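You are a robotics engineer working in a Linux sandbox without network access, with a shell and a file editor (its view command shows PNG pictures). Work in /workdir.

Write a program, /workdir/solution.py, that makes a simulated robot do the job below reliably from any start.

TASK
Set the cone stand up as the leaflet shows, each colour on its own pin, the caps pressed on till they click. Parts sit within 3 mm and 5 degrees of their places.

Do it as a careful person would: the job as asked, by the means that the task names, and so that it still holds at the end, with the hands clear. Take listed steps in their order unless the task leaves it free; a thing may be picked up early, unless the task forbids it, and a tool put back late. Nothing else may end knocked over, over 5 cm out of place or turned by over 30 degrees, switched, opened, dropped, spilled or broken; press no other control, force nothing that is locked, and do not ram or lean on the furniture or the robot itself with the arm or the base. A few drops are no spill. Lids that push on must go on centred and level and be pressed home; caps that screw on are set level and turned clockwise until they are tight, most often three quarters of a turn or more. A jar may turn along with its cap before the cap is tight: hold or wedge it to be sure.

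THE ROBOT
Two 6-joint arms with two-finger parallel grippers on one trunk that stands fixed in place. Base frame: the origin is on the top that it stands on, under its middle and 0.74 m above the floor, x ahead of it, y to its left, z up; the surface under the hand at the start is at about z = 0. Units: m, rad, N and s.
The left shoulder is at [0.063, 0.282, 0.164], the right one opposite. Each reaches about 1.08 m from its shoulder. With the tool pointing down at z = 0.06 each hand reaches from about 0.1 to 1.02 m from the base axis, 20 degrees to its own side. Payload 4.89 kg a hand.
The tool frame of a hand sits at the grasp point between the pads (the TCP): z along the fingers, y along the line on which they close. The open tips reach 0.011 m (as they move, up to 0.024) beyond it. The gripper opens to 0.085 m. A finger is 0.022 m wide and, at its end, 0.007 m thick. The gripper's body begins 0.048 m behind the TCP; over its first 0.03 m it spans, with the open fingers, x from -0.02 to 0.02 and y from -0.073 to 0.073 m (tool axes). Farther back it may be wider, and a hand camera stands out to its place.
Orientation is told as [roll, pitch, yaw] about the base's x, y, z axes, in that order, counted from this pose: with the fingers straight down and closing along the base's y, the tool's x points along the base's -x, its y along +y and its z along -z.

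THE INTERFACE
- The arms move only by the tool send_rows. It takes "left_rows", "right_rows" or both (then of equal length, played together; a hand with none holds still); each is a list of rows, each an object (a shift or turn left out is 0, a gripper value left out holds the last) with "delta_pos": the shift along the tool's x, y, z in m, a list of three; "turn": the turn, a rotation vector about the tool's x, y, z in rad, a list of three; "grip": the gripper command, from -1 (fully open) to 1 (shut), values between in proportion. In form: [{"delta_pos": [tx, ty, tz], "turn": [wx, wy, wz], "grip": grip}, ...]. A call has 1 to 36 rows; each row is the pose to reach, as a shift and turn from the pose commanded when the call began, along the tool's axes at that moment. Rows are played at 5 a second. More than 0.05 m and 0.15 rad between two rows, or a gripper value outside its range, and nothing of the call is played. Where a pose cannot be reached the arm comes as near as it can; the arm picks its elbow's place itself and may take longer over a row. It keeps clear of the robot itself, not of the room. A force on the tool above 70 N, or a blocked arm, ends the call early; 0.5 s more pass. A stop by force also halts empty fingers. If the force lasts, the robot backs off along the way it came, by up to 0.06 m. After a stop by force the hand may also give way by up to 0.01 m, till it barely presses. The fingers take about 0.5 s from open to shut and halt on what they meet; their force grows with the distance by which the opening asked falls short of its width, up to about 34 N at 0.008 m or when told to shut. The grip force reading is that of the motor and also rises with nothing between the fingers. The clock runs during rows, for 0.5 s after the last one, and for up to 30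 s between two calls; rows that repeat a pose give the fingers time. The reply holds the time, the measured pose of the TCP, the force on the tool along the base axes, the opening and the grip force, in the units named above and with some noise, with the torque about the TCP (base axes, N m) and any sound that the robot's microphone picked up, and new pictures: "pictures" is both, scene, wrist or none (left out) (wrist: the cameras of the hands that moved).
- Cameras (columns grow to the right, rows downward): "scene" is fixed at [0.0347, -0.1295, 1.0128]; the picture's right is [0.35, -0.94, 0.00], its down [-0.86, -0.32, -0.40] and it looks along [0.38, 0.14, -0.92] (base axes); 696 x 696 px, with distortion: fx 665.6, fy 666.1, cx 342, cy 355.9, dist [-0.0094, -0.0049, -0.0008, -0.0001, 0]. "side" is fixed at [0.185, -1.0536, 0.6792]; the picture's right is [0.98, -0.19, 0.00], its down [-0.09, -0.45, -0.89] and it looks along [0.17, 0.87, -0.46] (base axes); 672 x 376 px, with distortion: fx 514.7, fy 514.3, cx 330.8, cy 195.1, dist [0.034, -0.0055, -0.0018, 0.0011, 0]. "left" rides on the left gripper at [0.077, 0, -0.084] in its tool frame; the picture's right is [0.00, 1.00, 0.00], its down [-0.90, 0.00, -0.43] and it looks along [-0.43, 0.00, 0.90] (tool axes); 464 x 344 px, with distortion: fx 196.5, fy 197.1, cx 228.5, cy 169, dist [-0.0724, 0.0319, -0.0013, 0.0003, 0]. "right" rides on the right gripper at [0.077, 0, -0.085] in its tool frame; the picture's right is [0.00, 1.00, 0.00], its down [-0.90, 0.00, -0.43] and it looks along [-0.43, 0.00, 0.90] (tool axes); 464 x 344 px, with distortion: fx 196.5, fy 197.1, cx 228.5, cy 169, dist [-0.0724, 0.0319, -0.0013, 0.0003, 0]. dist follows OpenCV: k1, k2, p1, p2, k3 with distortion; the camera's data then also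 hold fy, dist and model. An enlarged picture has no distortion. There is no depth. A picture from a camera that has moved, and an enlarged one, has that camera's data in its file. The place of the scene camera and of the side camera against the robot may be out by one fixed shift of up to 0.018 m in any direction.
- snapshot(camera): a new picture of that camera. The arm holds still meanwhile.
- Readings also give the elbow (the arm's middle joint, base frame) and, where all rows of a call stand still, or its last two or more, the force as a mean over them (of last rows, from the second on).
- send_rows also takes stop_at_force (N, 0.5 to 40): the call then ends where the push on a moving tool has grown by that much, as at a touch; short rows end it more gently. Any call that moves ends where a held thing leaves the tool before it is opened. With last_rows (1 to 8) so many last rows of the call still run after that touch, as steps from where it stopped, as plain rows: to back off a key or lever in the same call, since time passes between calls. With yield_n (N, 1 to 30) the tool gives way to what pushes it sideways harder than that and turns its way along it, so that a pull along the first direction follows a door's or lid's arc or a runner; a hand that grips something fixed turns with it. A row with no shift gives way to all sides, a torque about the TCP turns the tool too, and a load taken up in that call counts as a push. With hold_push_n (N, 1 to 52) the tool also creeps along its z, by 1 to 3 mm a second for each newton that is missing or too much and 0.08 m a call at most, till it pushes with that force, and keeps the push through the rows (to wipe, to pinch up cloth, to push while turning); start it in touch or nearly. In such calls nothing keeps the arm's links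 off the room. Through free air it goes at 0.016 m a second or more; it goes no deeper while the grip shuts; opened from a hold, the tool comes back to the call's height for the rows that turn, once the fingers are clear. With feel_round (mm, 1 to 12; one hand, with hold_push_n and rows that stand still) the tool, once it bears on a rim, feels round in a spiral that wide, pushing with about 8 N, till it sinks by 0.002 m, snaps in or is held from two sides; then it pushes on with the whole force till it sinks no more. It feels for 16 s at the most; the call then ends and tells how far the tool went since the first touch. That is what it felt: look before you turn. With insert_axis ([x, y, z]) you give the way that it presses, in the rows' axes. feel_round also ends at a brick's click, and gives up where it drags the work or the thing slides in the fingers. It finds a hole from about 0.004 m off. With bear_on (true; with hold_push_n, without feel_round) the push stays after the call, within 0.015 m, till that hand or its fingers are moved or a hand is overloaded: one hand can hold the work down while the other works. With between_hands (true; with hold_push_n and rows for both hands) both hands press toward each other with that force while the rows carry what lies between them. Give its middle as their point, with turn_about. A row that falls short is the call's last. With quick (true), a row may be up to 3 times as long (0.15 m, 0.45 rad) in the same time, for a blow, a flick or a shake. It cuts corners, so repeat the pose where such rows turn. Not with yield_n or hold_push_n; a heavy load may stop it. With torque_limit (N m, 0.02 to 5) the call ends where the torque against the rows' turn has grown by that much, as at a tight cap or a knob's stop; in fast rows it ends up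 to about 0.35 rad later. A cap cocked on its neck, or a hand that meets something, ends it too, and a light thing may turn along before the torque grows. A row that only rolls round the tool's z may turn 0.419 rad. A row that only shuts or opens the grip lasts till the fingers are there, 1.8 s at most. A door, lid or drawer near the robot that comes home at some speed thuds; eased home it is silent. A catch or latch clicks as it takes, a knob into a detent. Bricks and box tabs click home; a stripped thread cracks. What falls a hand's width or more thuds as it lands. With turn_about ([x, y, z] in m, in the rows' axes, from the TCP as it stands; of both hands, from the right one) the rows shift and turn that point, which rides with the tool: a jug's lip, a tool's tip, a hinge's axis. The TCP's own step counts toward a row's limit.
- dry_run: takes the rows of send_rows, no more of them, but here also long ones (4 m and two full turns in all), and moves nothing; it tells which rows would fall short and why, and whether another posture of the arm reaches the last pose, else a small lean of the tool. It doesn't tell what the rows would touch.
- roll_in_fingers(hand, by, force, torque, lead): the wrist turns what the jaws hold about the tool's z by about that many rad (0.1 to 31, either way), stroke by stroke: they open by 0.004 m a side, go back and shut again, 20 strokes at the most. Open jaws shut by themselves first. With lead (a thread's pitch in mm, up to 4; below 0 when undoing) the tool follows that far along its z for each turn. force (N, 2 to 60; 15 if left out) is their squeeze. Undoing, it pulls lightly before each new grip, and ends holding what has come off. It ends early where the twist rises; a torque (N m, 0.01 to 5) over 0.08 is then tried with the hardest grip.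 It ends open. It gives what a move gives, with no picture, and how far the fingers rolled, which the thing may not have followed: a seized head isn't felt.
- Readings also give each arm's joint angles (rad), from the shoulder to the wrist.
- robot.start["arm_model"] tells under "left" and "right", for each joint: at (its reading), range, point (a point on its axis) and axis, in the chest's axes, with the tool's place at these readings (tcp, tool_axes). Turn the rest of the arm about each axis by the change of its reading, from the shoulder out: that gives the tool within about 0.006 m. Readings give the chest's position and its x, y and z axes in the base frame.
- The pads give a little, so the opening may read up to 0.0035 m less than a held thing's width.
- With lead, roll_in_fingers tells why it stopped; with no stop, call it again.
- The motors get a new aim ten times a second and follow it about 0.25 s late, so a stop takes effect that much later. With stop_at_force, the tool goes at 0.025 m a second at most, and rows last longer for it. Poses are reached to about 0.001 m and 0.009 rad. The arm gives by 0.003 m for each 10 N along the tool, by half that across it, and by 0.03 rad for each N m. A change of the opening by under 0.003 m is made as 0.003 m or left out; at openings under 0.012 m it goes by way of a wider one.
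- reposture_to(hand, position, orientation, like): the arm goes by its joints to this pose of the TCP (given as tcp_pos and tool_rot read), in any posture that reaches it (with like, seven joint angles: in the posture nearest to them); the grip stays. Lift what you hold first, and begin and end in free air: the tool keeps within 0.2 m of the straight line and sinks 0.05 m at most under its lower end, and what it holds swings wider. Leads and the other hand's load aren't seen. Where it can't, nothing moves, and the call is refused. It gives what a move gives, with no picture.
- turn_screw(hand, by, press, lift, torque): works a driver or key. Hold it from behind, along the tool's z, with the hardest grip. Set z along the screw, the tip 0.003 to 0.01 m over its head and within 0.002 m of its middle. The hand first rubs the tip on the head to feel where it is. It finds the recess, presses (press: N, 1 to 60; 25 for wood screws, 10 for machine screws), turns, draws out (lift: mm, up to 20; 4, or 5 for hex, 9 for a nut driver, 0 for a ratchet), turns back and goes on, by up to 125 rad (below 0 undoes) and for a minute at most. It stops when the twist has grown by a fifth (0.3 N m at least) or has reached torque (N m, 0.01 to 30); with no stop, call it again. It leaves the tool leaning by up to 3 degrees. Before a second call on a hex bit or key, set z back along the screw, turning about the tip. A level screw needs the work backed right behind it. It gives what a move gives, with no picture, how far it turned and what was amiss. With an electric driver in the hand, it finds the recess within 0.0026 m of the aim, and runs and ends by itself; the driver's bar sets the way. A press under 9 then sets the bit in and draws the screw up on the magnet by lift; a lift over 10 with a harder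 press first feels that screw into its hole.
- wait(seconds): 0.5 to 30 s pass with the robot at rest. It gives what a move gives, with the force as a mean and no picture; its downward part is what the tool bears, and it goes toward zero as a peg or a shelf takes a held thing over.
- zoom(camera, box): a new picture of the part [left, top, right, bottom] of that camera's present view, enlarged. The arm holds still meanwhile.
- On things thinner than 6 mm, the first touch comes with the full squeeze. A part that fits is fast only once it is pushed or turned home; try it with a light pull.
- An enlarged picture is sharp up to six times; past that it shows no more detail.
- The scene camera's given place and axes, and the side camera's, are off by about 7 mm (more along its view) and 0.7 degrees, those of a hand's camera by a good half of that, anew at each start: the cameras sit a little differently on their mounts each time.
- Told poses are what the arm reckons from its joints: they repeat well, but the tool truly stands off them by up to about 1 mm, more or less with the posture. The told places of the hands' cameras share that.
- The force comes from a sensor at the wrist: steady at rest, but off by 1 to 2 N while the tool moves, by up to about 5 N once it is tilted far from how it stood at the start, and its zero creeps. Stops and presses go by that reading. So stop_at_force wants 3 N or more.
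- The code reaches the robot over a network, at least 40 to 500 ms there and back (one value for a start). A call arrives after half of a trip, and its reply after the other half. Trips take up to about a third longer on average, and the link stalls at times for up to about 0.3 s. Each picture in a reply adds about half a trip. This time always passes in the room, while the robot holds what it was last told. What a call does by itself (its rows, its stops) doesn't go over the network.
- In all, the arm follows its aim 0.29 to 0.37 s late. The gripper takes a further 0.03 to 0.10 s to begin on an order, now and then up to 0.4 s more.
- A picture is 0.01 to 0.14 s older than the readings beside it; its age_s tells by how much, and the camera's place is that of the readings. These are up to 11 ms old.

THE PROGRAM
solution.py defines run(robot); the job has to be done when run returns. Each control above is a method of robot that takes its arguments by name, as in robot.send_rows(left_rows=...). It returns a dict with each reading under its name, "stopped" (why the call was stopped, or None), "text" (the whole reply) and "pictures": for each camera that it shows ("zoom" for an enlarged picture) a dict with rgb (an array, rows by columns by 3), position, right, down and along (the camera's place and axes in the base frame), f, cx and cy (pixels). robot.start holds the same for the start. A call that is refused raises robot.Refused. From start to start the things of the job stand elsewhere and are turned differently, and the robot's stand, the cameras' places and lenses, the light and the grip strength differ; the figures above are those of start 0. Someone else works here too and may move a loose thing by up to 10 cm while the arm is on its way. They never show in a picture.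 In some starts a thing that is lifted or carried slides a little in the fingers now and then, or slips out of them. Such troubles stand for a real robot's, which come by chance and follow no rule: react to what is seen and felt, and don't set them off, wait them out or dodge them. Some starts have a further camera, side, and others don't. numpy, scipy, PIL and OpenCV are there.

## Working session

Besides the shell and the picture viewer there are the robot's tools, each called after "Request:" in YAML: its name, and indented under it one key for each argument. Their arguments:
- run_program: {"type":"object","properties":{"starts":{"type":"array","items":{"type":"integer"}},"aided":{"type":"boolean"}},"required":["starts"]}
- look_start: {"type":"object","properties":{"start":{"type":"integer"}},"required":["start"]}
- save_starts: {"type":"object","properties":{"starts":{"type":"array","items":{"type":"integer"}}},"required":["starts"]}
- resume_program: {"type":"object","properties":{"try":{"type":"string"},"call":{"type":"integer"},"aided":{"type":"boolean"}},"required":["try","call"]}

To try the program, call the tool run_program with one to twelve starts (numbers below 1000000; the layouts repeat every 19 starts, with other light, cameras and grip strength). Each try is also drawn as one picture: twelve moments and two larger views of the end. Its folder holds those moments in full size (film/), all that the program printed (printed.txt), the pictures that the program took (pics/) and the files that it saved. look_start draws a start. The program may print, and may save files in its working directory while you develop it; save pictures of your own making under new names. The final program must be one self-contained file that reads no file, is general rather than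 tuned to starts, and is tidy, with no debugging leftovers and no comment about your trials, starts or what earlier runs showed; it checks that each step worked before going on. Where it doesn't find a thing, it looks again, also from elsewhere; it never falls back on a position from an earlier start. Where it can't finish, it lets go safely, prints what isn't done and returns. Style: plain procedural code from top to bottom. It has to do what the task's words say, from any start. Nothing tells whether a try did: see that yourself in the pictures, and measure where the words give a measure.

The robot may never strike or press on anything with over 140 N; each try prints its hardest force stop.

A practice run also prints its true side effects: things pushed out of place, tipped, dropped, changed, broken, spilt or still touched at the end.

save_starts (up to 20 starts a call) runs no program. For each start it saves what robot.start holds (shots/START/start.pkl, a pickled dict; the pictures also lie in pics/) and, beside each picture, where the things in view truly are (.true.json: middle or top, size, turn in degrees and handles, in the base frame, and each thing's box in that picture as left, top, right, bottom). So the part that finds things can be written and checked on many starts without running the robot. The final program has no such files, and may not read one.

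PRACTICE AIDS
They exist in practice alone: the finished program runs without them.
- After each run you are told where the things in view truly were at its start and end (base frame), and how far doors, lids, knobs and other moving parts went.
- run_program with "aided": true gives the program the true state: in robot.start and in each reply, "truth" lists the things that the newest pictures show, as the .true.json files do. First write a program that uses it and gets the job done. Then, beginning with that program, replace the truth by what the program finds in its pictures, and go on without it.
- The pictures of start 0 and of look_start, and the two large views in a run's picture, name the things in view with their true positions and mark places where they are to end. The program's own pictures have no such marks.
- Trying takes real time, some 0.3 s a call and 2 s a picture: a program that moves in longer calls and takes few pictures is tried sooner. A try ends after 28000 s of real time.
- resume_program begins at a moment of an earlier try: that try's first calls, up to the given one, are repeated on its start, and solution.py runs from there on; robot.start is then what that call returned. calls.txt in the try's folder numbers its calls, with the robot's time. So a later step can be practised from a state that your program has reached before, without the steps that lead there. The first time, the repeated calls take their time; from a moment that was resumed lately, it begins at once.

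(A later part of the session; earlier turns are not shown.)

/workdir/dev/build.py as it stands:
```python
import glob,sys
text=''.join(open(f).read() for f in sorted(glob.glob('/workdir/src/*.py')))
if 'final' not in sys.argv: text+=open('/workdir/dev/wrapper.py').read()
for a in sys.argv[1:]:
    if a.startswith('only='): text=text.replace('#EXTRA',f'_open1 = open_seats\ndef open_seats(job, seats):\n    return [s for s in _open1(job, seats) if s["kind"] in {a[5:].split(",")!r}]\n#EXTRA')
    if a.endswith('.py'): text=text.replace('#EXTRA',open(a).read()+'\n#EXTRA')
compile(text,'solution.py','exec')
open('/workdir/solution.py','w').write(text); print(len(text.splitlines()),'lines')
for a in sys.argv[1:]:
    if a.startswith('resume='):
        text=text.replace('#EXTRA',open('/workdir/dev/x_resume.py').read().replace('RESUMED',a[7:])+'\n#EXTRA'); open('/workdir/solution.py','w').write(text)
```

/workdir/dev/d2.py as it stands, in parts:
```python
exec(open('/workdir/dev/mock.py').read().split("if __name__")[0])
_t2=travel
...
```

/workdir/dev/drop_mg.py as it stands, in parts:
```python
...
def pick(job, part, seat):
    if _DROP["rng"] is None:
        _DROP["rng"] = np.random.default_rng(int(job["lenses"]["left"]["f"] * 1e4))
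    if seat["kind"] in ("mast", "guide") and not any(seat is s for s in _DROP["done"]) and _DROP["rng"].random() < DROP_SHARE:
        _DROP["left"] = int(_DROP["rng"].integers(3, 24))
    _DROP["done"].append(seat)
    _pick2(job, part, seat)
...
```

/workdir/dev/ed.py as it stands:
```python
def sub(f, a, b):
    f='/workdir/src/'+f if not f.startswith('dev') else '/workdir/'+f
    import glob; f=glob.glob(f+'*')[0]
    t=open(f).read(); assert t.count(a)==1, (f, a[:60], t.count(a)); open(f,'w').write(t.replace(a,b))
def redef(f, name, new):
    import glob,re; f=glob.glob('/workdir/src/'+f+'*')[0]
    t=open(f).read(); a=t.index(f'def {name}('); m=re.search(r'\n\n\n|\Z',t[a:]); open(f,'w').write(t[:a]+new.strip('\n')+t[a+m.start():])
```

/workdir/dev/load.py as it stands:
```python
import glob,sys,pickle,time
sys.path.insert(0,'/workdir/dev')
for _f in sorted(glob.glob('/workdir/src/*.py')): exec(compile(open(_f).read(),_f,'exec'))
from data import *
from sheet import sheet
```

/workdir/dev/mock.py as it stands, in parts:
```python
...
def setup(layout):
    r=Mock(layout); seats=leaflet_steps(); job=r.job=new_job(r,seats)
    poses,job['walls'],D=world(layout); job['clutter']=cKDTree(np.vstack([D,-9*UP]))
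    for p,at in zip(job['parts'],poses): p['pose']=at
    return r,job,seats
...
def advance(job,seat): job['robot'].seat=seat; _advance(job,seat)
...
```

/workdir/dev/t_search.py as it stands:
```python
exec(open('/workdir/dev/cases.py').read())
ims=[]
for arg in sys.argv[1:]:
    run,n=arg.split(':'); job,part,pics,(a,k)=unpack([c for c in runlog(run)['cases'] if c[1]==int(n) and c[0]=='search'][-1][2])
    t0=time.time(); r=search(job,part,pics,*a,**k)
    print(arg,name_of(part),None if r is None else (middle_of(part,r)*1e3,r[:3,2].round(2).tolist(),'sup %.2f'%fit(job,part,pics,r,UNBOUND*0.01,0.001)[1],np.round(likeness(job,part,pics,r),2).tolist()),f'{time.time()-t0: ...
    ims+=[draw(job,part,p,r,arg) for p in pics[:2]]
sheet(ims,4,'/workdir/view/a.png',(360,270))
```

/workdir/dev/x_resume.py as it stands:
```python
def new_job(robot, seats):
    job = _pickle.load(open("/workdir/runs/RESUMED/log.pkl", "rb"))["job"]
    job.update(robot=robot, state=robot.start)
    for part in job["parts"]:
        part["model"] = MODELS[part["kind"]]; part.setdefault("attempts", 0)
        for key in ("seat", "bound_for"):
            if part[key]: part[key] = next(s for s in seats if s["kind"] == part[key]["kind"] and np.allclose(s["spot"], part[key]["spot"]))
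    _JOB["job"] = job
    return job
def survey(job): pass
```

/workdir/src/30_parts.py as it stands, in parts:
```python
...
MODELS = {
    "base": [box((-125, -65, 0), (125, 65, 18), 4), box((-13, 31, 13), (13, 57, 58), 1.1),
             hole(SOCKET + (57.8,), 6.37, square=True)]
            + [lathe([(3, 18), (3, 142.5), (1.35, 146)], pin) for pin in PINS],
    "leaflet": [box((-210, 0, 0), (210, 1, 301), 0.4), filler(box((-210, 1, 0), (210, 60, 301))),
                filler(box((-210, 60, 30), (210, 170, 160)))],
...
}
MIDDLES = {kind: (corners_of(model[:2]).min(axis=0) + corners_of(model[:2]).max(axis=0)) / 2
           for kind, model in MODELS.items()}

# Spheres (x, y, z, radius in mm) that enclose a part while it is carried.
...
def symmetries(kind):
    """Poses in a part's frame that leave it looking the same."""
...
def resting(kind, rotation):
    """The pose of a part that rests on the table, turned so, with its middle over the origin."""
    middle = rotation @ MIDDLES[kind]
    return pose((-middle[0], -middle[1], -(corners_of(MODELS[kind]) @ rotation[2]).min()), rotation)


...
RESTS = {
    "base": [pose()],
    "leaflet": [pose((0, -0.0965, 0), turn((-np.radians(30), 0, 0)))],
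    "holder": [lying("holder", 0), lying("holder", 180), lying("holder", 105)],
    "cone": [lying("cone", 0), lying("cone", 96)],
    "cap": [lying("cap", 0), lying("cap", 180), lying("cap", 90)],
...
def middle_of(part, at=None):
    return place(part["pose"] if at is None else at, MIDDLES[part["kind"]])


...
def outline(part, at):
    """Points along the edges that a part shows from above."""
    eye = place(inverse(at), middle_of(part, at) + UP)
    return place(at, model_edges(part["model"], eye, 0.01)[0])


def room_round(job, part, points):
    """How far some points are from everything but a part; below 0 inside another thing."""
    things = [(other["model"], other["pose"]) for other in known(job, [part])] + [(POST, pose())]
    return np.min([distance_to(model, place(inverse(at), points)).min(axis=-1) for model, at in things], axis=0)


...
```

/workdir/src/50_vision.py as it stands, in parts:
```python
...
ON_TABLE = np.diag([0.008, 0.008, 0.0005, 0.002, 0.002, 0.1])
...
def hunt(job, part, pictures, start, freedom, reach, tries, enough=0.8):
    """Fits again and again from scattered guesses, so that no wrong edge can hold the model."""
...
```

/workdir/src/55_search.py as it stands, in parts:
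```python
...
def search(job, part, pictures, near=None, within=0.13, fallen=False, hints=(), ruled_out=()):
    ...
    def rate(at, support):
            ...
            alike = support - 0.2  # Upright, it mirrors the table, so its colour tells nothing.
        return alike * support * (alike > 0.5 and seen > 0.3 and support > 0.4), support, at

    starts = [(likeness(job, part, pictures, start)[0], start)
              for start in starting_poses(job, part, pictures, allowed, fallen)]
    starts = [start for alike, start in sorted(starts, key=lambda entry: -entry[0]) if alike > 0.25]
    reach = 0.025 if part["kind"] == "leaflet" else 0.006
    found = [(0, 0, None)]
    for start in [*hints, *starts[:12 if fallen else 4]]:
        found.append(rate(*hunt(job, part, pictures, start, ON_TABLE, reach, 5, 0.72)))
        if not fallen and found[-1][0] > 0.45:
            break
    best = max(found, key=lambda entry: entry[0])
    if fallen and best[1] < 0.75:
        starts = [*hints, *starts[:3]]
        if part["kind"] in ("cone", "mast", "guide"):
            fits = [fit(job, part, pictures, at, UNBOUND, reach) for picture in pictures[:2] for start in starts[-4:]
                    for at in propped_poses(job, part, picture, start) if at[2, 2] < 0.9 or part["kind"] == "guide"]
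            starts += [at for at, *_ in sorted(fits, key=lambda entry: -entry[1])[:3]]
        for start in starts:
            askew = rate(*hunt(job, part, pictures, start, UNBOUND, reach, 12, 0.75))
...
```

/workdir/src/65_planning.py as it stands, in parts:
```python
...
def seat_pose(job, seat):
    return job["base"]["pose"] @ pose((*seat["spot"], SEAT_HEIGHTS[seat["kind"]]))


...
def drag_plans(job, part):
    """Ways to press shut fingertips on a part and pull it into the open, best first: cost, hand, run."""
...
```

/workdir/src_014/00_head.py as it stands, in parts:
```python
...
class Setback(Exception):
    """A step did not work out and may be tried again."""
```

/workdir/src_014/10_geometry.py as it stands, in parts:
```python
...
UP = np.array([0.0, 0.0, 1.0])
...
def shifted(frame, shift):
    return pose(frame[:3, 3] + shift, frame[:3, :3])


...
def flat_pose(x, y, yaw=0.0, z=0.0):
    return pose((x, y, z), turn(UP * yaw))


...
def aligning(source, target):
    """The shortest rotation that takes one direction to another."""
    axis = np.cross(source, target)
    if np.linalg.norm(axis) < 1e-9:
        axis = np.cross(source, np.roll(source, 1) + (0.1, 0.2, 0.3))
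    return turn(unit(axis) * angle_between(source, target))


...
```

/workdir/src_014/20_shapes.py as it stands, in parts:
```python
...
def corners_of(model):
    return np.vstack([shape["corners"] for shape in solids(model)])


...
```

```bash
cd /workdir && python3 - <<'EOF'
exec(open('/workdir/dev/ed.py').read())
sub('30','''MIDDLES = {kind: (corners_of(model[:2]).min(axis=0) + corners_of(model[:2]).max(axis=0)) / 2
           for kind, model in MODELS.items()}
''','''MIDDLES = {kind: np.array(middle) / 1000 for kind, middle in {
    "base": (0, 0, 29), "leaflet": (0, 30, 150.5), "holder": (0, 0, 20.5), "cone": (0, 0, 51.2),
    "cap": (0, 0, 6.8), "mast": (0, 0, 125), "guide": (0, 0, 23)}.items()}
''')
sub('55','''    for start in [*hints, *starts[:12 if fallen else 4]]:
        found.append(rate(*hunt(job, part, pictures, start, ON_TABLE, reach, 5, 0.72)))
        if not fallen and found[-1][0] > 0.45:
            break
''','''    for start in [*hints, *starts[:24 if fallen else 4]]:
        found.append(rate(*hunt(job, part, pictures, start, ON_TABLE, reach, 5, 0.85 if fallen else 0.72)))
        if found[-1][0] > (0.85 if fallen else 0.45):
            break
''')
EOF
python3 dev/build.py; export OMP_NUM_THREADS=1; (python3 dev/t_search.py 023_start74:{216,218,222,224,228,230,245,252,254,267,270,274} > /tmp/a.txt 2>&1 & python3 dev/t_search.py 023_start71:{202,209,211,215,221} 023_start75:{380,382,388,396,398,403} > /tmp/b.txt 2>&1; wait); cat /tmp/a.txt /tmp/b.txt
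```

```text
2085 lines
023_start74:216 guide (array([ 568.5, -172.6,   12.8]), [-0.87, 0.5, 0.0], 'sup 0.83', [0.97, 1.0]) 7s
023_start74:218 guide (array([ 568.8, -171.6,   13.9]), [-0.87, 0.5, -0.0], 'sup 0.92', [0.97, 1.0]) 2s
023_start74:222 guide (array([ 568.6, -172.7,   12.6]), [-0.87, 0.5, -0.0], 'sup 0.86', [0.95, 1.0]) 7s
023_start74:224 guide (array([ 568.8, -171.7,   13.5]), [-0.87, 0.5, 0.0], 'sup 0.92', [0.95, 1.0]) 1s
023_start74:228 guide (array([ 568.7, -172.7,   12.6]), [-0.87, 0.5, -0.0], 'sup 0.90', [0.95, 1.0]) 1s
023_start74:230 guide (array([ 569. , -171.8,   12.8]), [-0.87, 0.5, 0.0], 'sup 0.95', [0.96, 1.0]) 1s
023_start74:245 guide (array([ 527.3, -214.3,   12.7]), [-0.87, 0.5, 0.0], 'sup 0.82', [0.97, 1.0]) 7s
023_start74:252 guide (array([ 570.1, -144.5,   12.7]), [-0.5, 0.87, 0.0], 'sup 0.97', [0.97, 1.0]) 1s
023_start74:254 guide (array([ 570.3, -144.2,   13.2]), [-0.5, 0.87, -0.0], 'sup 0.97', [0.97, 1.0]) 1s
023_start74:267 guide (array([ 520.5, -218.3,   12.9]), [-0.5, 0.86, 0.0], 'sup 0.97', [0.97, 1.0]) 1s
023_start74:270 guide (array([ 498.5, -232. ,   12.7]), [-0.5, 0.86, 0.0], 'sup 0.70', [0.64, 1.0]) 38s
023_start74:274 guide (array([ 498.4, -231.4,   13.1]), [-0.5, 0.86, 0.0], 'sup 0.74', [0.65, 1.0]) 42s
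023_start71:202 guide (array([317.5, -54.6,  12.6]), [-0.87, -0.5, 0.0], 'sup 0.94', [0.91, 1.0]) 1s
023_start71:209 guide (array([ 317.2, -179.2,   12.7]), [-0.87, -0.5, -0.0], 'sup 0.86', [0.95, 1.0]) 8s
023_start71:211 guide (array([ 317.7, -178.1,   12.7]), [-0.87, -0.5, 0.0], 'sup 0.97', [0.96, 1.0]) 1s
023_start71:215 guide (array([ 317.7, -178.9,   12.6]), [-0.86, -0.5, 0.0], 'sup 0.91', [0.93, 1.0]) 8s
023_start71:221 guide (array([ 317.8, -178.9,   12.6]), [-0.86, -0.5, 0.0], 'sup 0.91', [0.94, 1.0]) 1s
023_start75:380 guide (array([424.1, 567.5,  12.7]), [-0.77, -0.64, -0.0], 'sup 0.98', [0.9, 1.0]) 1s
023_start75:382 guide (array([424. , 567.9,  12.5]), [-0.76, -0.64, -0.0], 'sup 0.99', [0.92, 1.0]) 1s
023_start75:388 guide (array([423.9, 567.7,  12.4]), [-0.77, -0.64, -0.0], 'sup 0.98', [0.9, 1.0]) 1s
023_start75:396 guide (array([385.9, 528.8,  12.7]), [-0.76, -0.65, -0.0], 'sup 0.98', [0.97, 1.0]) 1s
023_start75:398 guide (array([385.6, 529.1,  12.6]), [-0.76, -0.65, -0.0], 'sup 0.99', [0.98, 1.0]) 1s
023_start75:403 guide (array([355.2, 477.7,  12.5]), [-0.76, -0.65, -0.0], 'sup 0.93', [0.98, 1.0]) 1s
```

```bash
cd /workdir && cat dev/t_find.py | head -30; cat > dev/mock2.py <<'EOF'
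"""Every part from every rest: steps needed. usage: mock2.py kinds layouts..."""
__name__='x'; exec(open('/workdir/dev/mock.py').read())
_lose=lose
def lose(part): part['true']=part['pose']; _lose(part)
def relocate(job,part,hints=()):
    at=part['true']; rests=[flat_pose(0,0,0)@r@s for r in RESTS[part['kind']] for s in symmetries(part['kind'])]
    best=max(rests,key=lambda r: r[2,:3]@at[2,:3]); R=aligning(at[:3,:3]@best[2,:3],UP)@at[:3,:3]
    part['pose']=shifted(resting(part['kind'],R),middle_of(part,at)*(1,1,0)); part['sought']=True
def drag(job,part):
    D=drag_plans(job,part); job['log'].append('drag' if D else 'STUCK')
    if not D: raise Setback('stuck')
    part['pose']=shifted(part['pose'],D[0][2][-1,:3,3]-D[0][2][-3,:3,3])
_sd=set_down
def set_down(job,part): job['log'].append('set'); _sd(job,part)
for layout in [int(a) for a in sys.argv[2:]]:
  out=[]
  for kind in sys.argv[1].split(','):
    for ri,rest in enumerate(RESTS[kind]):
      if ri==0: continue
      r,job,seats=setup(layout); job['log']=[]; rng=np.random.default_rng(layout*10+ri)
      seat=[s for s in seats if s['kind']==kind][-1 if kind!='holder' else 1]
      for s in seats[:seats.index(seat) if 0 else [x is seat for x in seats].index(True)]:
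          p=next(p for p in job['parts'] if not p['seat'] and (p['kind'],p['colour'])==(s['kind'],s['colour'])); p.update(seat=s,pose=seat_pose(job,s))
      parts=[p for p in job['parts'] if not p['seat'] and (p['kind'],p['colour'])==(kind,seat['colour'])]
      for p in parts[1:]: job['parts']=[q for q in job['parts'] if q is not p]
      part=parts[0]
      for _ in range(500):
          at=flat_pose(rng.uniform(0.12,0.65),rng.uniform(-0.4,0.45),rng.uniform(0,7))@rest; pts=outline(part,at)
          if room_round(job,part,pts)>0.004 and job['clutter'].query(pts)[0].min()>0.01 and min(np.linalg.norm(pts-f,axis=1).min() for f in job['feet'].values())>0.08 and np.all(pts[:,:2]<job['walls']): break
      part['pose']=at; n=0; why=set()
      while not part['seat'] and n<14:
          try: advance(job,seat)
          except Setback as e: why.add(str(e))
          n+=1; seat['steps']+=1
      out.append(f"{kind}{ri}:{'ok' if part['seat'] else 'FAIL '+str((middle_of(part,at)*1e3).round())} {''.join(x[0] for x in job['log'])}{list(why) if why else ''}")
  print(layout,' | '.join(out),flush=True)
EOF
export OMP_NUM_THREADS=1; (timeout 570 python3 dev/mock2.py guide 0 1 2 3 4 5 6 7 8 > /tmp/m1.txt 2>&1 & timeout 570 python3 dev/mock2.py guide 9 10 11 12 13 14 15 16 17 > /tmp/m2.txt 2>&1; wait); cat /tmp/m1.txt /tmp/m2.txt | cut -c1-300
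```

```text
exec(open('/workdir/dev/t_survey.py').read().split("if __name__")[0])
for s in [int(a) for a in sys.argv[1:]] or S:
    t0=time.time(); job=mkjob(); pics=[]
    for z in S[s][0][1:]:
        job['state']=z['reading']; pics.append(read_picture(job,z['cam'],z))
    find_walls(job,pics); job['base']['pose']=search(job,job['base'],pics); calibrate(job,pics); take_stock(job,pics)
    T=truth(s); errs=[]
    for part in job['parts']:
        if part['pose'] is None: errs.append('MISSING'); continue
        c=(part['pose']@inverse(RESTS[part['kind']][0]))[:2,3]
        key={'cone':part['colour'],'base':'stand base','cap':'cone cap'}.get(part['kind'],part['kind'])
        errs.append(f"{round(1e3*min(np.linalg.norm(c-t['centre'][:2]) for t in T if key in t['name']))}/{likeness(job,part,pics,part['pose'])[0]*100:.0f}")
    print(s,*errs,f'{time.time()-t0:.0f}s',flush=True)
0 guide1:ok  | guide2:ok  | guide3:ok s
1 guide1:ok  | guide2:ok d | guide3:ok ss
2 guide1:ok  | guide2:ok  | guide3:ok s
/workdir/src/45_motion.py:6: UserWarning: Gimbal lock detected. Setting third angle to zero since it is not possible to uniquely determine all angles.
  job["state"] = job["robot"].send_rows(**rows)
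3 guide1:ok  | guide2:ok  | guide3:ok 
4 guide1:ok s | guide2:ok  | guide3:ok s
5 guide1:ok ds | guide2:ok  | guide3:ok d
6 guide1:ok  | guide2:ok  | guide3:ok 
7 guide1:ok  | guide2:ok  | guide3:ok s
8 guide1:ok  | guide2:ok  | guide3:ok s
9 guide1:ok s | guide2:ok  | guide3:ok s
10 guide1:ok  | guide2:ok  | guide3:ok s
11 guide1:ok  | guide2:ok  | guide3:ok s
12 guide1:ok  | guide2:ok  | guide3:ok s
13 guide1:ok  | guide2:ok  | guide3:ok s
14 guide1:ok  | guide2:ok  | guide3:ok s
15 guide1:ok  | guide2:ok  | guide3:ok s
/workdir/src/45_motion.py:6: UserWarning: Gimbal lock detected. Setting third angle to zero since it is not possible to uniquely determine all angles.
  job["state"] = job["robot"].send_rows(**rows)
16 guide1:ok  | guide2:ok  | guide3:ok 
17 guide1:ok s | guide2:ok d | guide3:ok s
```

```bash
cd /workdir && export OMP_NUM_THREADS=1; (timeout 570 python3 -W ignore dev/mock2.py holder,cone,cap 0 1 2 3 4 5 6 7 8 > /tmp/m1.txt 2>&1 & timeout 570 python3 -W ignore dev/mock2.py holder,cone,cap 9 10 11 12 13 14 15 16 17 > /tmp/m2.txt 2>&1; wait); cat /tmp/m1.txt /tmp/m2.txt | cut -c1-300
```

```text
0 holder1:ok s | holder2:ok  | cone1:ok  | cap1:ok s | cap2:ok 
1 holder1:ok s | holder2:ok s | cone1:ok  | cap1:ok s | cap2:ok 
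2 holder1:ok s | holder2:ok s | cone1:ok  | cap1:ok s | cap2:ok 
3 holder1:ok s | holder2:ok  | cone1:ok  | cap1:ok s | cap2:ok 
4 holder1:ok s | holder2:ok s | cone1:ok  | cap1:ok s | cap2:ok 
5 holder1:ok s | holder2:ok  | cone1:ok  | cap1:ok s | cap2:ok d
6 holder1:ok s | holder2:ok  | cone1:ok  | cap1:ok s | cap2:ok 
7 holder1:ok s | holder2:ok  | cone1:ok  | cap1:ok s | cap2:ok 
9 holder1:ok s | holder2:ok  | cone1:ok  | cap1:ok s | cap2:ok 
10 holder1:ok s | holder2:ok  | cone1:ok s | cap1:ok s | cap2:ok 
11 holder1:ok s | holder2:ok  | cone1:ok  | cap1:ok s | cap2:ok 
12 holder1:ok ss | holder2:ok s | cone1:ok  | cap1:ok s | cap2:ok 
13 holder1:ok s | holder2:ok  | cone1:ok  | cap1:ok s | cap2:ok 
14 holder1:ok s | holder2:ok s | cone1:ok  | cap1:ok s | cap2:ok s
15 holder1:ok s | holder2:ok  | cone1:ok  | cap1:ok s | cap2:ok 
16 holder1:ok s | holder2:ok s | cone1:ok  | cap1:ok s | cap2:ok 
```

```bash
cd /workdir && export OMP_NUM_THREADS=1; timeout 570 python3 dev/t_find.py
```

```text
1 1/96 2/86 0/95 2/98 2/83 2/88 1/94 1/88 1/66 2/61 1/61 2/97 3/89 10s
3 1/96 2/87 1/97 1/98 10/73 0/94 1/96 2/93 2/68 1/62 1/61 1/97 1/93 13s
4 1/97 2/85 1/98 1/95 0/86 1/97 0/96 1/97 0/71 1/72 1/72 0/96 2/80 9s
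6 2/95 2/82 9/75 2/98 0/90 2/94 2/96 2/92 1/66 2/66 1/61 2/97 2/73 7s
7 2/96 1/85 2/75 3/98 3/88 3/94 3/94 3/94 2/71 2/67 3/61 2/96 4/89 11s
14 4/92 13/84 1/92 3/93 3/83 1/86 3/84 2/80 4/69 3/67 5/58 3/90 1/77 22s
19 5/91 3/86 2/95 2/97 3/72 2/83 1/81 2/84 2/68 1/68 5/65 2/96 1/80 19s
21 3/95 4/86 2/92 3/90 3/86 2/91 2/85 3/87 2/71 1/63 2/65 2/94 4/90 11s
24 2/93 2/85 2/95 1/96 1/82 1/91 1/92 1/84 2/68 2/65 2/64 2/94 1/83 8s
27 0/97 4/87 1/97 1/70 0/79 2/96 1/92 0/93 1/68 1/63 1/62 0/98 2/91 9s
28 2/95 4/84 1/96 1/97 1/87 1/94 1/84 1/60 1/72 1/72 1/67 1/94 1/84 8s
29 0/97 1/86 1/97 1/98 2/89 0/95 0/93 1/93 0/77 1/68 0/66 0/99 1/87 8s
30 3/96 3/86 2/95 2/95 2/87 1/95 2/93 2/79 2/72 2/72 1/67 3/97 1/89 8s
31 2/94 3/85 1/94 3/93 2/83 1/90 1/86 1/91 0/64 1/63 1/63 1/96 3/79 9s
32 3/96 3/86 3/95 2/98 3/87 3/96 2/96 3/93 2/72 0/73 2/67 2/97 1/84 10s
34 2/94 3/83 1/94 2/95 2/84 2/90 2/89 2/89 2/70 2/67 2/63 1/94 2/86 10s
35 3/94 3/82 1/96 2/96 1/87 1/94 1/92 1/94 2/70 3/67 2/65 2/97 1/89 9s
36 3/95 2/86 1/94 3/79 3/85 2/85 3/90 3/89 1/70 3/64 2/66 3/95 1/79 11s
```

```bash
cd /workdir && sed 's/in ("mast", "guide") and not any(seat is s for s in _DROP\["done"\])/== "guide" and sum(seat is s for s in _DROP["done"]) in (0, 2)/' dev/drop_mg.py > dev/drop_g.py && grep -n "== \"guide\"" dev/drop_g.py | cut -c1-120 && python3 dev/build.py only=mast,guide dev/drop_g.py
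```

```text
8:    if seat["kind"] == "guide" and sum(seat is s for s in _DROP["done"]) in (0, 2) and _DROP["rng"].random() < DROP_SH
2114 lines
```

Request:
run_program:
  starts: [71,74,75,64,65,66,67,68]

```text
start 71: the program ran to its end; ended at 284 s after 209 calls; force stops 0; side effects: none; picture: runs/024_start71/film.png
truly, at the start (base frame, m): stand base middle [0.565, -0.083, 0.073], turned 168.0 degrees; cone holder middle [0.286, 0.155, 0.021], turned 87.0 degrees; red thread cone middle [0.231, -0.248, 0.057], turned 51.0 degrees; cone holder middle [0.404, 0.265, 0.021], turned 154.0 degrees; teal thread cone middle [0.382, -0.177, 0.057], turned -93.0 degrees; cone holder middle [0.302, 0.012, 0.021], turned 15.0 degrees; yellow thread cone middle [0.405, -0.288, 0.057], turned -40.0 degrees; square mast middle [0.216, -0.027, 0.006], turned 55.0 degrees; thread guide middle [0.423, 0.111, 0.022], turned 56.0 degrees; cone cap middle [0.288, -0.073, 0.007], turned 2.0 degrees; cone cap middle [0.56, -0.278, 0.007], turned -162.0 degrees; cone cap middle [0.279, 0.08, 0.007], turned 135.0 degrees; leaflet middle [0.619, 0.303, 0.133], turned -91.0 degrees; press spindle middle [0.398, -0.55, 0.069], turned -90.0 degrees
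truly, at the end (base frame, m): stand base middle [0.565, -0.083, 0.073], turned 168.0 degrees; cone holder middle [0.286, 0.155, 0.021], turned 87.0 degrees; red thread cone middle [0.231, -0.248, 0.057], turned 51.0 degrees; cone holder middle [0.404, 0.265, 0.021], turned 154.0 degrees; teal thread cone middle [0.382, -0.177, 0.057], turned -93.0 degrees; cone holder middle [0.302, 0.012, 0.021], turned 15.0 degrees; yellow thread cone middle [0.405, -0.288, 0.057], turned -40.0 degrees; square mast middle [0.556, -0.126, 0.143], turned -12.0 degrees; thread guide middle [0.556, -0.126, 0.265], turned -13.0 degrees; cone cap middle [0.288, -0.073, 0.007], turned 2.0 degrees; cone cap middle [0.56, -0.278, 0.007], turned -162.0 degrees; cone cap middle [0.279, 0.08, 0.007], turned 135.0 degrees; press spindle middle [0.398, -0.55, 0.069], turned -90.0 degrees; leaflet middle [0.619, 0.303, 0.133], turned -91.0 degrees
test drop; trying again
The cone stand is set up.

start 74: the program ran to its end; ended at 371 s after 215 calls; force stops 0; side effects: none; picture: runs/024_start74/film.png
truly, at the start (base frame, m): stand base middle [0.359, -0.018, 0.073], turned -90.0 degrees; cone holder middle [0.369, 0.32, 0.021], turned 11.0 degrees; red thread cone middle [0.173, -0.044, 0.057], turned -14.0 degrees; cone holder middle [0.295, 0.157, 0.021], turned -88.0 degrees; teal thread cone middle [0.281, -0.405, 0.057], turned -76.0 degrees; cone holder middle [0.512, -0.109, 0.021], turned -99.0 degrees; yellow thread cone middle [0.535, -0.206, 0.057], turned 110.0 degrees; square mast middle [0.244, -0.03, 0.006], turned 55.0 degrees; thread guide middle [0.48, 0.219, 0.022], turned -73.0 degrees; cone cap middle [0.218, 0.159, 0.007], turned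 -95.0 degrees; cone cap middle [0.187, -0.218, 0.007], turned -52.0 degrees; cone cap middle [0.334, -0.302, 0.007], turned -166.0 degrees; leaflet middle [0.635, 0.26, 0.133], turned -90.0 degrees
truly, at the end (base frame, m): stand base middle [0.359, -0.018, 0.073], turned -90.0 degrees; cone holder middle [0.369, 0.32, 0.021], turned 11.0 degrees; red thread cone middle [0.173, -0.044, 0.057], turned -14.0 degrees; cone holder middle [0.295, 0.157, 0.021], turned -88.0 degrees; teal thread cone middle [0.281, -0.405, 0.057], turned -76.0 degrees; cone holder middle [0.512, -0.109, 0.021], turned -99.0 degrees; yellow thread cone middle [0.535, -0.206, 0.057], turned 110.0 degrees; square mast middle [0.403, -0.018, 0.143], turned 90.0 degrees; thread guide middle [0.403, -0.018, 0.265], turned 89.0 degrees; cone cap middle [0.218, 0.159, 0.007], turned -95.0 degrees; cone cap middle [0.187, -0.218, 0.007], turned -52.0 degrees; cone cap middle [0.334, -0.302, 0.007], turned -166.0 degrees; leaflet middle [0.635, 0.26, 0.133], turned -90.0 degrees
test drop; trying again
The cone stand is set up.

start 75: the program ran to its end; ended at 323 s after 222 calls; force stops 0; side effects: none; picture: runs/024_start75/film.png
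truly, at the start (base frame, m): stand base middle [0.357, 0.071, 0.073], turned -83.0 degrees; cone holder middle [0.235, 0.353, 0.021], turned -21.0 degrees; red thread cone middle [0.461, -0.216, 0.057], turned 43.0 degrees; cone holder middle [0.338, 0.372, 0.021], turned -104.0 degrees; teal thread cone middle [0.182, 0.187, 0.057], turned 106.0 degrees; cone holder middle [0.397, 0.29, 0.021], turned -72.0 degrees; yellow thread cone middle [0.496, -0.102, 0.057], turned -67.0 degrees; square mast middle [0.249, 0.103, 0.006], turned 59.0 degrees; thread guide middle [0.467, 0.357, 0.022], turned -84.0 degrees; cone cap middle [0.288, -0.114, 0.007], turned 139.0 degrees; cone cap middle [0.112, 0.079, 0.007], turned -83.0 degrees; cone cap middle [0.308, -0.331, 0.007], turned -97.0 degrees; leaflet middle [0.633, 0.344, 0.133], turned -90.0 degrees; press spindle middle [0.398, -0.45, 0.069], turned -90.0 degrees; punch die middle [0.288, -0.405, 0.015], turned -90.0 degrees
truly, at the end (base frame, m): stand base middle [0.357, 0.071, 0.073], turned -83.0 degrees; cone holder middle [0.235, 0.353, 0.021], turned -21.0 degrees; red thread cone middle [0.461, -0.216, 0.057], turned 43.0 degrees; cone holder middle [0.338, 0.372, 0.021], turned -104.0 degrees; teal thread cone middle [0.182, 0.187, 0.057], turned 106.0 degrees; cone holder middle [0.397, 0.29, 0.021], turned -72.0 degrees; yellow thread cone middle [0.496, -0.102, 0.057], turned -67.0 degrees; square mast middle [0.401, 0.076, 0.143], turned -173.0 degrees; thread guide middle [0.401, 0.076, 0.265], turned 97.0 degrees; cone cap middle [0.288, -0.114, 0.007], turned 139.0 degrees; cone cap middle [0.112, 0.079, 0.007], turned -83.0 degrees; cone cap middle [0.308, -0.331, 0.007], turned -97.0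 degrees; press spindle middle [0.398, -0.45, 0.069], turned -90.0 degrees; leaflet middle [0.633, 0.344, 0.133], turned -90.0 degrees
test drop; trying again
The cone stand is set up.

start 64: the program ran to its end; ended at 402 s after 221 calls; force stops 0; side effects: none; picture: runs/024_start64/film.png
truly, at the start (base frame, m): stand base middle [0.4, -0.046, 0.073], turned -104.0 degrees; cone holder middle [0.237, 0.25, 0.021], turned 102.0 degrees; red thread cone middle [0.452, -0.33, 0.057], turned -8.0 degrees; cone holder middle [0.39, 0.259, 0.021], turned 152.0 degrees; teal thread cone middle [0.119, -0.221, 0.057], turned 96.0 degrees; cone holder middle [0.141, -0.016, 0.021], turned -80.0 degrees; yellow thread cone middle [0.489, -0.238, 0.057], turned 168.0 degrees; square mast middle [0.246, -0.029, 0.006], turned 61.0 degrees; thread guide middle [0.478, 0.215, 0.022], turned -90.0 degrees; cone cap middle [0.45, -0.419, 0.007], turned 20.0 degrees; cone cap middle [0.609, -0.101, 0.007], turned 180.0 degrees; cone cap middle [0.267, -0.259, 0.007], turned 69.0 degrees; leaflet middle [0.613, 0.319, 0.133], turned -89.0 degrees; press spindle middle [0.398, -0.55, 0.069], turned -90.0 degrees; punch die middle [0.288, -0.505, 0.015], turned -90.0 degrees
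truly, at the end (base frame, m): stand base middle [0.4, -0.046, 0.073], turned -104.0 degrees; cone holder middle [0.237, 0.25, 0.021], turned 102.0 degrees; red thread cone middle [0.452, -0.33, 0.057], turned -8.0 degrees; cone holder middle [0.39, 0.259, 0.021], turned 152.0 degrees; teal thread cone middle [0.119, -0.221, 0.057], turned 96.0 degrees; cone holder middle [0.141, -0.016, 0.021], turned -80.0 degrees; yellow thread cone middle [0.489, -0.238, 0.057], turned 168.0 degrees; square mast middle [0.443, -0.056, 0.143], turned 76.0 degrees; thread guide middle [0.442, -0.056, 0.265], turned -104.0 degrees; cone cap middle [0.45, -0.419, 0.007], turned 20.0 degrees; cone cap middle [0.609, -0.101, 0.007], turned 180.0 degrees; cone cap middle [0.267, -0.259, 0.007], turned 69.0 degrees; leaflet middle [0.613, 0.319, 0.133], turned -89.0 degrees
test drop; trying again
The cone stand is set up.

start 65: the program ran to its end; ended at 338 s after 211 calls; force stops 0; side effects: none; picture: runs/024_start65/film.png
truly, at the start (base frame, m): stand base middle [0.353, 0.01, 0.073], turned -90.0 degrees; cone holder middle [0.474, 0.041, 0.021], turned 156.0 degrees; red thread cone middle [0.126, -0.051, 0.057], turned 112.0 degrees; cone holder middle [0.178, 0.264, 0.021], turned -63.0 degrees; teal thread cone middle [0.366, -0.337, 0.057], turned 12.0 degrees; cone holder middle [0.301, 0.26, 0.021], turned -104.0 degrees; yellow thread cone middle [0.324, -0.216, 0.057], turned -47.0 degrees; square mast middle [0.216, 0.082, 0.006], turned 68.0 degrees; thread guide middle [0.398, 0.292, 0.022], turned 65.0 degrees; cone cap middle [0.238, -0.14, 0.007], turned -140.0 degrees; cone cap middle [0.476, -0.126, 0.007], turned 7.0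 degrees; cone cap middle [0.121, 0.154, 0.007], turned -172.0 degrees; leaflet middle [0.585, 0.31, 0.133], turned -90.0 degrees; press spindle middle [0.348, -0.5, 0.069], turned -90.0 degrees
truly, at the end (base frame, m): stand base middle [0.353, 0.01, 0.073], turned -90.0 degrees; cone holder middle [0.474, 0.041, 0.021], turned 156.0 degrees; red thread cone middle [0.126, -0.051, 0.057], turned 112.0 degrees; cone holder middle [0.178, 0.264, 0.021], turned -63.0 degrees; teal thread cone middle [0.366, -0.337, 0.057], turned 12.0 degrees; cone holder middle [0.301, 0.26, 0.021], turned -104.0 degrees; yellow thread cone middle [0.324, -0.216, 0.057], turned -47.0 degrees; square mast middle [0.397, 0.01, 0.143], turned -90.0 degrees; thread guide middle [0.397, 0.01, 0.265], turned -90.0 degrees; cone cap middle [0.238, -0.14, 0.007], turned -140.0 degrees; cone cap middle [0.476, -0.126, 0.007], turned 7.0 degrees; cone cap middle [0.121, 0.154, 0.007], turned -172.0 degrees; leaflet middle [0.585, 0.31, 0.133], turned -90.0 degrees; press spindle middle [0.348, -0.5, 0.069], turned -90.0 degrees
test drop; trying again
The cone stand is set up.

start 66: the program ran to its end; ended at 307 s after 217 calls; force stops 0; side effects: none; picture: runs/024_start66/film.png
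truly, at the start (base frame, m): stand base middle [0.365, 0.07, 0.073], turned -83.0 degrees; cone holder middle [0.367, 0.289, 0.021], turned 150.0 degrees; red thread cone middle [0.165, -0.149, 0.057], turned 58.0 degrees; cone holder middle [0.337, 0.446, 0.021], turned 177.0 degrees; teal thread cone middle [0.188, 0.163, 0.057], turned -79.0 degrees; cone holder middle [0.543, 0.056, 0.021], turned -179.0 degrees; yellow thread cone middle [0.494, -0.15, 0.057], turned 137.0 degrees; square mast middle [0.259, 0.088, 0.006], turned 57.0 degrees; thread guide middle [0.459, 0.372, 0.022], turned -103.0 degrees; cone cap middle [0.271, -0.22, 0.007], turned -174.0 degrees; cone cap middle [0.075, -0.176, 0.007], turned 113.0 degrees; cone cap middle [0.447, -0.227, 0.007], turned 159.0 degrees; leaflet middle [0.614, 0.354, 0.133], turned -91.0 degrees; press spindle middle [0.398, -0.45, 0.069], turned -90.0 degrees
truly, at the end (base frame, m): stand base middle [0.365, 0.07, 0.073], turned -83.0 degrees; cone holder middle [0.367, 0.289, 0.021], turned 150.0 degrees; red thread cone middle [0.165, -0.149, 0.057], turned 58.0 degrees; cone holder middle [0.337, 0.446, 0.021], turned 177.0 degrees; teal thread cone middle [0.188, 0.163, 0.057], turned -79.0 degrees; cone holder middle [0.543, 0.056, 0.021], turned -179.0 degrees; yellow thread cone middle [0.494, -0.15, 0.057], turned 137.0 degrees; square mast middle [0.409, 0.076, 0.143], turned 97.0 degrees; thread guide middle [0.409, 0.076, 0.265], turned -84.0 degrees; cone cap middle [0.271, -0.22, 0.007], turned -174.0 degrees; cone cap middle [0.075, -0.176, 0.007], turned 113.0 degrees; cone cap middle [0.447, -0.227, 0.007], turned 159.0 degrees; press spindle middle [0.398, -0.45, 0.069], turned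 -90.0 degrees; leaflet middle [0.614, 0.354, 0.133], turned -91.0 degrees; punch die middle [0.288, -0.405, 0.015], turned -90.0 degrees; press frame middle [0.408, -0.61, 0.073], turned -90.0 degrees
test drop; trying again
The cone stand is set up.

start 67: the program ran to its end; ended at 294 s after 234 calls; force stops 0; side effects: none; picture: runs/024_start67/film.png
truly, at the start (base frame, m): stand base middle [0.351, -0.05, 0.073], turned -86.0 degrees; cone holder middle [0.095, -0.045, 0.021], turned 92.0 degrees; red thread cone middle [0.301, -0.385, 0.057], turned -71.0 degrees; cone holder middle [0.316, 0.319, 0.021], turned 101.0 degrees; teal thread cone middle [0.204, -0.204, 0.057], turned -103.0 degrees; cone holder middle [0.508, -0.013, 0.021], turned 90.0 degrees; yellow thread cone middle [0.604, -0.106, 0.057], turned -16.0 degrees; square mast middle [0.178, 0.074, 0.006], turned 71.0 degrees; thread guide middle [0.41, 0.257, 0.022], turned 109.0 degrees; cone cap middle [0.432, -0.226, 0.007], turned 65.0 degrees; cone cap middle [0.404, -0.315, 0.007], turned 6.0 degrees; cone cap middle [0.095, -0.299, 0.007], turned -36.0 degrees; leaflet middle [0.585, 0.26, 0.133], turned -90.0 degrees
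truly, at the end (base frame, m): stand base middle [0.351, -0.05, 0.073], turned -86.0 degrees; cone holder middle [0.095, -0.045, 0.021], turned 92.0 degrees; red thread cone middle [0.301, -0.385, 0.057], turned -71.0 degrees; cone holder middle [0.316, 0.319, 0.021], turned 101.0 degrees; teal thread cone middle [0.204, -0.204, 0.057], turned -103.0 degrees; cone holder middle [0.508, -0.013, 0.021], turned 90.0 degrees; yellow thread cone middle [0.604, -0.106, 0.057], turned -16.0 degrees; square mast middle [0.395, -0.046, 0.143], turned 94.0 degrees; thread guide middle [0.395, -0.046, 0.265], turned -86.0 degrees; cone cap middle [0.432, -0.226, 0.007], turned 65.0 degrees; cone cap middle [0.404, -0.315, 0.007], turned 6.0 degrees; cone cap middle [0.095, -0.299, 0.007], turned -36.0 degrees; leaflet middle [0.585, 0.26, 0.133], turned -90.0 degrees
test drop; trying again
the guide has slid in the fingers; trying again
The cone stand is set up.

start 68: the program ran to its end; ended at 293 s after 218 calls; force stops 0; side effects: none; picture: runs/024_start68/film.png
truly, at the start (base frame, m): stand base middle [0.349, -0.078, 0.073], turned -91.0 degrees; cone holder middle [0.164, 0.24, 0.021], turned -16.0 degrees; red thread cone middle [0.214, -0.428, 0.057], turned -27.0 degrees; cone holder middle [0.351, 0.251, 0.021], turned -59.0 degrees; teal thread cone middle [0.309, -0.323, 0.057], turned 13.0 degrees; cone holder middle [0.347, 0.169, 0.021], turned -103.0 degrees; yellow thread cone middle [0.161, -0.054, 0.057], turned 166.0 degrees; square mast middle [0.242, -0.001, 0.006], turned 51.0 degrees; thread guide middle [0.458, 0.179, 0.022], turned -89.0 degrees; cone cap middle [0.097, -0.207, 0.007], turned 125.0 degrees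; cone cap middle [0.416, -0.35, 0.007], turned 65.0 degrees; cone cap middle [0.171, -0.16, 0.007], turned 78.0 degrees; leaflet middle [0.609, 0.291, 0.133], turned -89.0 degrees; press spindle middle [0.398, -0.55, 0.069], turned -90.0 degrees; press frame middle [0.408, -0.71, 0.073], turned -90.0 degrees
truly, at the end (base frame, m): stand base middle [0.349, -0.078, 0.073], turned -91.0 degrees; cone holder middle [0.164, 0.24, 0.021], turned -16.0 degrees; red thread cone middle [0.214, -0.428, 0.057], turned -27.0 degrees; cone holder middle [0.351, 0.251, 0.021], turned -59.0 degrees; teal thread cone middle [0.309, -0.323, 0.057], turned 13.0 degrees; cone holder middle [0.347, 0.169, 0.021], turned -103.0 degrees; yellow thread cone middle [0.161, -0.054, 0.057], turned 166.0 degrees; square mast middle [0.393, -0.079, 0.143], turned -91.0 degrees; thread guide middle [0.392, -0.079, 0.265], turned -91.0 degrees; cone cap middle [0.097, -0.207, 0.007], turned 125.0 degrees; cone cap middle [0.416, -0.35, 0.007], turned 65.0 degrees; cone cap middle [0.171, -0.16, 0.007], turned 78.0 degrees; press spindle middle [0.398, -0.55, 0.069], turned -90.0 degrees; leaflet middle [0.609, 0.291, 0.133], turned -89.0 degrees
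test drop; trying again
The cone stand is set up.
```

```bash
cd /workdir && for d in runs/024*; do echo "== $d"; awk '/DROPPED/{f=1} f' $d/dev.log | grep -E "search|plans|SET|m#.*guide" | cut -d] -f2- | cut -c1-60 | tr '\n' ';' | cut -c1-620; echo; done; echo; grep -n -B12 -A10 "red cone is not to be seen" runs/023_start75/dev.log | head -60 | cut -c1-150
```

```text
== runs/024_start64
 SETBACK in travel test drop;   search #28 guide [477.9 201.1  23.2] up 1.00;   search #30 guide [477.6 201.5  23.6] up 1.00;   plans [477.6 201.5  23.6] ['1.22 right 0 True'];   m#33 guide 1.00/1 [-0.3  0.1  0. ] [ 0  0 -1] ;   m#34 guide 1.00/1 [-0.1 -0.   0.1] [0 0 0] ;   m#35 guide* 0.88/1 [-0.4 -1.9  0. ] [ 0  3 -2] ;   m#36 guide* 0.87/1 [-0.1 -0.1  0.6] [ 0 -6  0] ;   m#39 guide* 0.81/1 [ 0.1  0.3 -0.3] [ 0 -1 -1] ;   m#40 guide 0.92/1 [-1.1  0.1 -0. ] [-10   1   1] B[  0.1 ;

== runs/024_start65
 SETBACK in travel test drop;   search #28 guide [394.8 291.1  23. ] up 1.00;   search #30 guide [395.4 291.8  22.7] up 1.00;   plans [395.4 291.8  22.7] ['0.68 left 0 True'];   m#33 guide 1.00/1 [-0.2  0.1  0.1] [0 0 0] ;   m#34 guide 1.00/1 [ 0.3 -0.2  0. ] [0 0 0] ;   m#35 guide* 0.97/1 [ 0.3 -0.6  0.1] [ 0 -4  0] ;   m#36 guide* 0.82/1 [-0.2 -0.9  0.2] [-2  5  2] ;   m#39 guide* 0.86/1 [-0.2  0.3 -0.3] [-1  2 -1] ;   m#40 guide 1.00/1 [0.6 0.6 0.7] [ 3 -1  1] B[ -0.6  44.6 ;

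== runs/024_start66
 SETBACK in travel test drop;   search #28 guide [442.5 311.   22.8] up 1.00;   search #30 guide [442.3 311.2  23.1] up 1.00;   plans [442.3 311.2  23.1] ['1.61 left 0 True'];   m#33 guide 1.00/1 [0.1 0.1 0.1] [0 0 0] ;   m#34 guide 1.00/1 [-0.  -0.1  0. ] [0 0 0] ;   m#35 guide* 0.98/1 [ 0.4 -0.3  0.3] [-1 -1 -1] ;   m#36 guide* 0.90/1 [-0.4 -0.1  0.4] [0 0 3] ;   m#39 guide* 0.82/1 [-0.1 -0.   0.3] [  0 -11   4] ;   m#40 guide 1.00/1 [-0.6  0.2  0.1] [  0   0 -14] B[ -0.2 ;

== runs/024_start67
 SETBACK in travel test drop;   search #34 guide [435.6 134.2  22.9] up 1.00;   search #36 guide [436.1 134.9  22.3] up 1.00;   plans [436.1 134.9  22.3] ['1.47 left 0 True'];   m#39 guide 1.00/1 [-0.3  0.  -0.1] [ 0  0 -1] ;   m#40 guide 1.00/1 [ 0.2 -0.  -0.2] [0 0 0] ;   m#41 guide* 0.99/1 [-0.4 -0.7  0.1] [ 0 -1 -4] ;   m#42 guide* 0.76/5 [-0.8  0.2  1.2] [-1  9 12] ;   m#43 guide* 0.82/9 [0.7 1.6 8.9] [ -9 -69  18] ; SETBACK in insert the guide has slid in the fingers;   m#44 guide* 0.86/1 [0.1 0.3 0.5] [-1 -5 -4] ;   m#45 guide* 0.84/1 [ 0.3 -0.3  0.2] [-2 -3  3] ;   m#48 guide* 0.89/1 [-0.2  0.3  0.1] [-1 

== runs/024_start68
 SETBACK in travel test drop;   search #28 guide [444.9  50.6  23.2] up 1.00;   search #30 guide [445.3  51.5  23.1] up 1.00;   plans [445.3  51.5  23.1] ['2.04 right 20 True'];   m#33 guide 1.00/1 [1.  0.6 0.3] [0 0 1] ;   m#34 guide 1.00/1 [ 0.1 -0.4  0.1] [0 0 1] ;   m#35 guide* 1.00/1 [-0.2  0.7  0.2] [ 1 -5 -2] ;   m#36 guide* 1.00/1 [ 0.  -0.2  0.3] [-2  1  4] ;   m#39 guide* 0.98/1 [-0.7  0.4 -0.7] [ 2 10 -4] ;   m#40 guide 1.00/1 [-0.7 -0.6  0.4] [ 0  0 -3] B[  0.7  43;

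== runs/024_start71
 SETBACK in travel test drop;   search #28 guide [420.8 112.3  23. ] up 1.00;   search #30 guide [421.1 112.2  23.3] up 1.00;   plans [421.1 112.2  23.3] ['0.81 right 0 True'];   m#33 guide 1.00/1 [-0.3 -0.6  0.3] [0 0 0] ;   m#34 guide 1.00/1 [ 0.1 -0.1  0.1] [0 0 0] ;   m#35 guide* 0.94/1 [-0.3  1.2  0.8] [ 0 -3 -1] ;   m#36 guide* 0.82/1 [ 1.2 -1.3 -0.5] [0 9 2] ;   m#39 guide* 0.92/1 [-0.3 -0.  -0.2] [ 0 -2  1] ;   m#40 guide 0.96/1 [-0.2 -1.5  0.8] [  3   4 -13] B[ -0.1 ;

== runs/024_start74
 SETBACK in travel test drop;   search #28 guide [465.  127.   23.1] up 1.00;   search #30 guide [465.1 127.3  22.7] up 1.00;   plans [465.1 127.3  22.7] ['1.30 left 0 True'];   m#33 guide 1.00/1 [0.1 0.  0. ] [ 0  0 -1] ;   m#34 guide 1.00/1 [ 0.2  0.1 -0. ] [0 0 1] ;   m#35 guide* 1.00/1 [-0.3 -0.2  0.3] [ 0 -4  1] ;   m#36 guide* 0.93/1 [ 0.  -0.4  0.3] [0 0 1] ;   m#39 guide* 0.88/1 [0.1 0.4 0.4] [ 0 -1 -2] ;   m#40 guide 0.96/1 [-0.3 -0.5 -0. ] [ -9   0 -14] B[  0.5 ;

== runs/024_start75
 SETBACK in travel test drop;   search #28 guide [454.8 251.1  22.7] up 1.00;   search #30 guide [455.  251.3  22.1] up 1.00;   plans [455.  251.3  22.1] ['1.47 right 0 True'];   m#33 guide 1.00/1 [-0.1 -0.   0.6] [0 0 3] ;   m#34 guide 1.00/1 [-0.  -0.3  0.4] [0 0 0] ;   m#35 guide* 0.87/1 [-0.3 -1.6  0. ] [-1  0  0] ;   m#36 guide* 0.97/1 [0.4 1.9 0.6] [ 0 -7  1] ;   m#39 guide* 0.94/1 [-0.4  0.3  0.3] [ 0 -1  1] ;   m#40 guide 0.90/1 [ 0.5 -0.4  0.2] [  0   1 -12] B[  0.4 ;


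95-[410|838]   search #78 red cone None
96-[417|877]   search #81 red cone None
97-[428|899]   search #85 red cone None
98-[437|917]   search #89 red cone None
99-[444|937]   search #93 red cone None
100-[457|961]   search #97 red cone None
101-[465|982]   search #101 red cone None
102-[478|1010]   no route right [ 436.  -396.   432.9]
103-[478|1010]   no route right [ 252.7 -503.3  488.4]
104-[490|1031]   search #105 red cone None
105-[499|1055]   LOSE cap [113.1  77.5   6.7]
106-[499|1055]   search #110 red cone None
107:[499|1055] SETBACK in relocate the red cone is not to be seen
108-[512|1079]   search #114 cap [112.6  77.7   5.7] up 1.00
109-[524|1103]   search #116 cap [112.7  78.5   8.5] up 1.00
110-[533|1125]   search #119 red cone [459.  -69.4  51.3] up 1.00
111-[540|1150]   search #121 red cone None
112-[547|1188]   search #124 red cone None
113-[556|1211]   search #128 red cone None
114-[565|1230]   search #132 red cone None
115-[574|1254]   search #136 red cone None
116-[588|1282]   search #140 red cone None
117-[596|1305]   search #144 red cone None
118-[608|1336]   search #148 red cone None
119-[623|1369]   no route left [356.8 187.9 432.9]
120-[632|1384]   search #152 red cone None
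121:[632|1384] SETBACK in relocate the red cone is not to be seen
122-[633|1395]   no route left [270.  421.7 488.4]
123-[633|1395]   no route left [436.  396.  432.9]
124-[633|1395]   no route left [254.  339.8 488.4]
125-[633|1395]   no route left [252.7 503.3 488.4]
126-[644|1412]   search #157 red cone None
127-[651|1440]   search #159 red cone None
128-[660|1481]   search #163 red cone [453.3 -72.1  70.4] up 0.79
129-[669|1523]   search #167 red cone None
130-[677|1562]   search #170 red cone None
131-[684|1581]   search #174 red cone None
132-[695|1602]   search #178 red cone None
133-[703|1624]   search #182 red cone None
134-[715|1655]   search #186 red cone None
135-[726|1682]   search #190 red cone None
136:[726|1682] SETBACK in relocate the red cone is not to be seen
137-[739|1707]   search #194 red cone [453.1 -71.9  51.2] up 1.00
138-[746|1736]   search #196 red cone [457.2 -75.8  56.9] up 0.93
139-[746|1736]   plans [457.2 -75.8  56.9] ['1.74 right 24 True']
140-[752|1774]   m#199 cone 0.64/13 [ 1.1 -2.3 -0. ] [ 0  0 45] 
141-[753|1776]   LOSE red cone [457.2 -75.8  56.9]
142-[753|1776] SETBACK in pick the red cone is not where it was
143-[760|1781]   search #200 red cone None
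144-[767|1809]   search #202 red cone None
145-[776|1855]   search #206 red cone None
146-[785|1898]   search #210 red cone [453.1 -73.7  50.9] up 1.00
147-[795|1941]   search #214 red cone None
148-[804|1986]   search #217 red cone None
149-[818|2018]   search #221 red cone None
150-[827|2041]   search #225 red cone None
151-[840|2068]   no route right [ 436.  -396.   432.9]
152-[840|2068]   no route right [ 252.7 -503.3  488.4]
153-[852|2089]   search #229 red cone None
154-[861|2111]   search #234 red cone None
```

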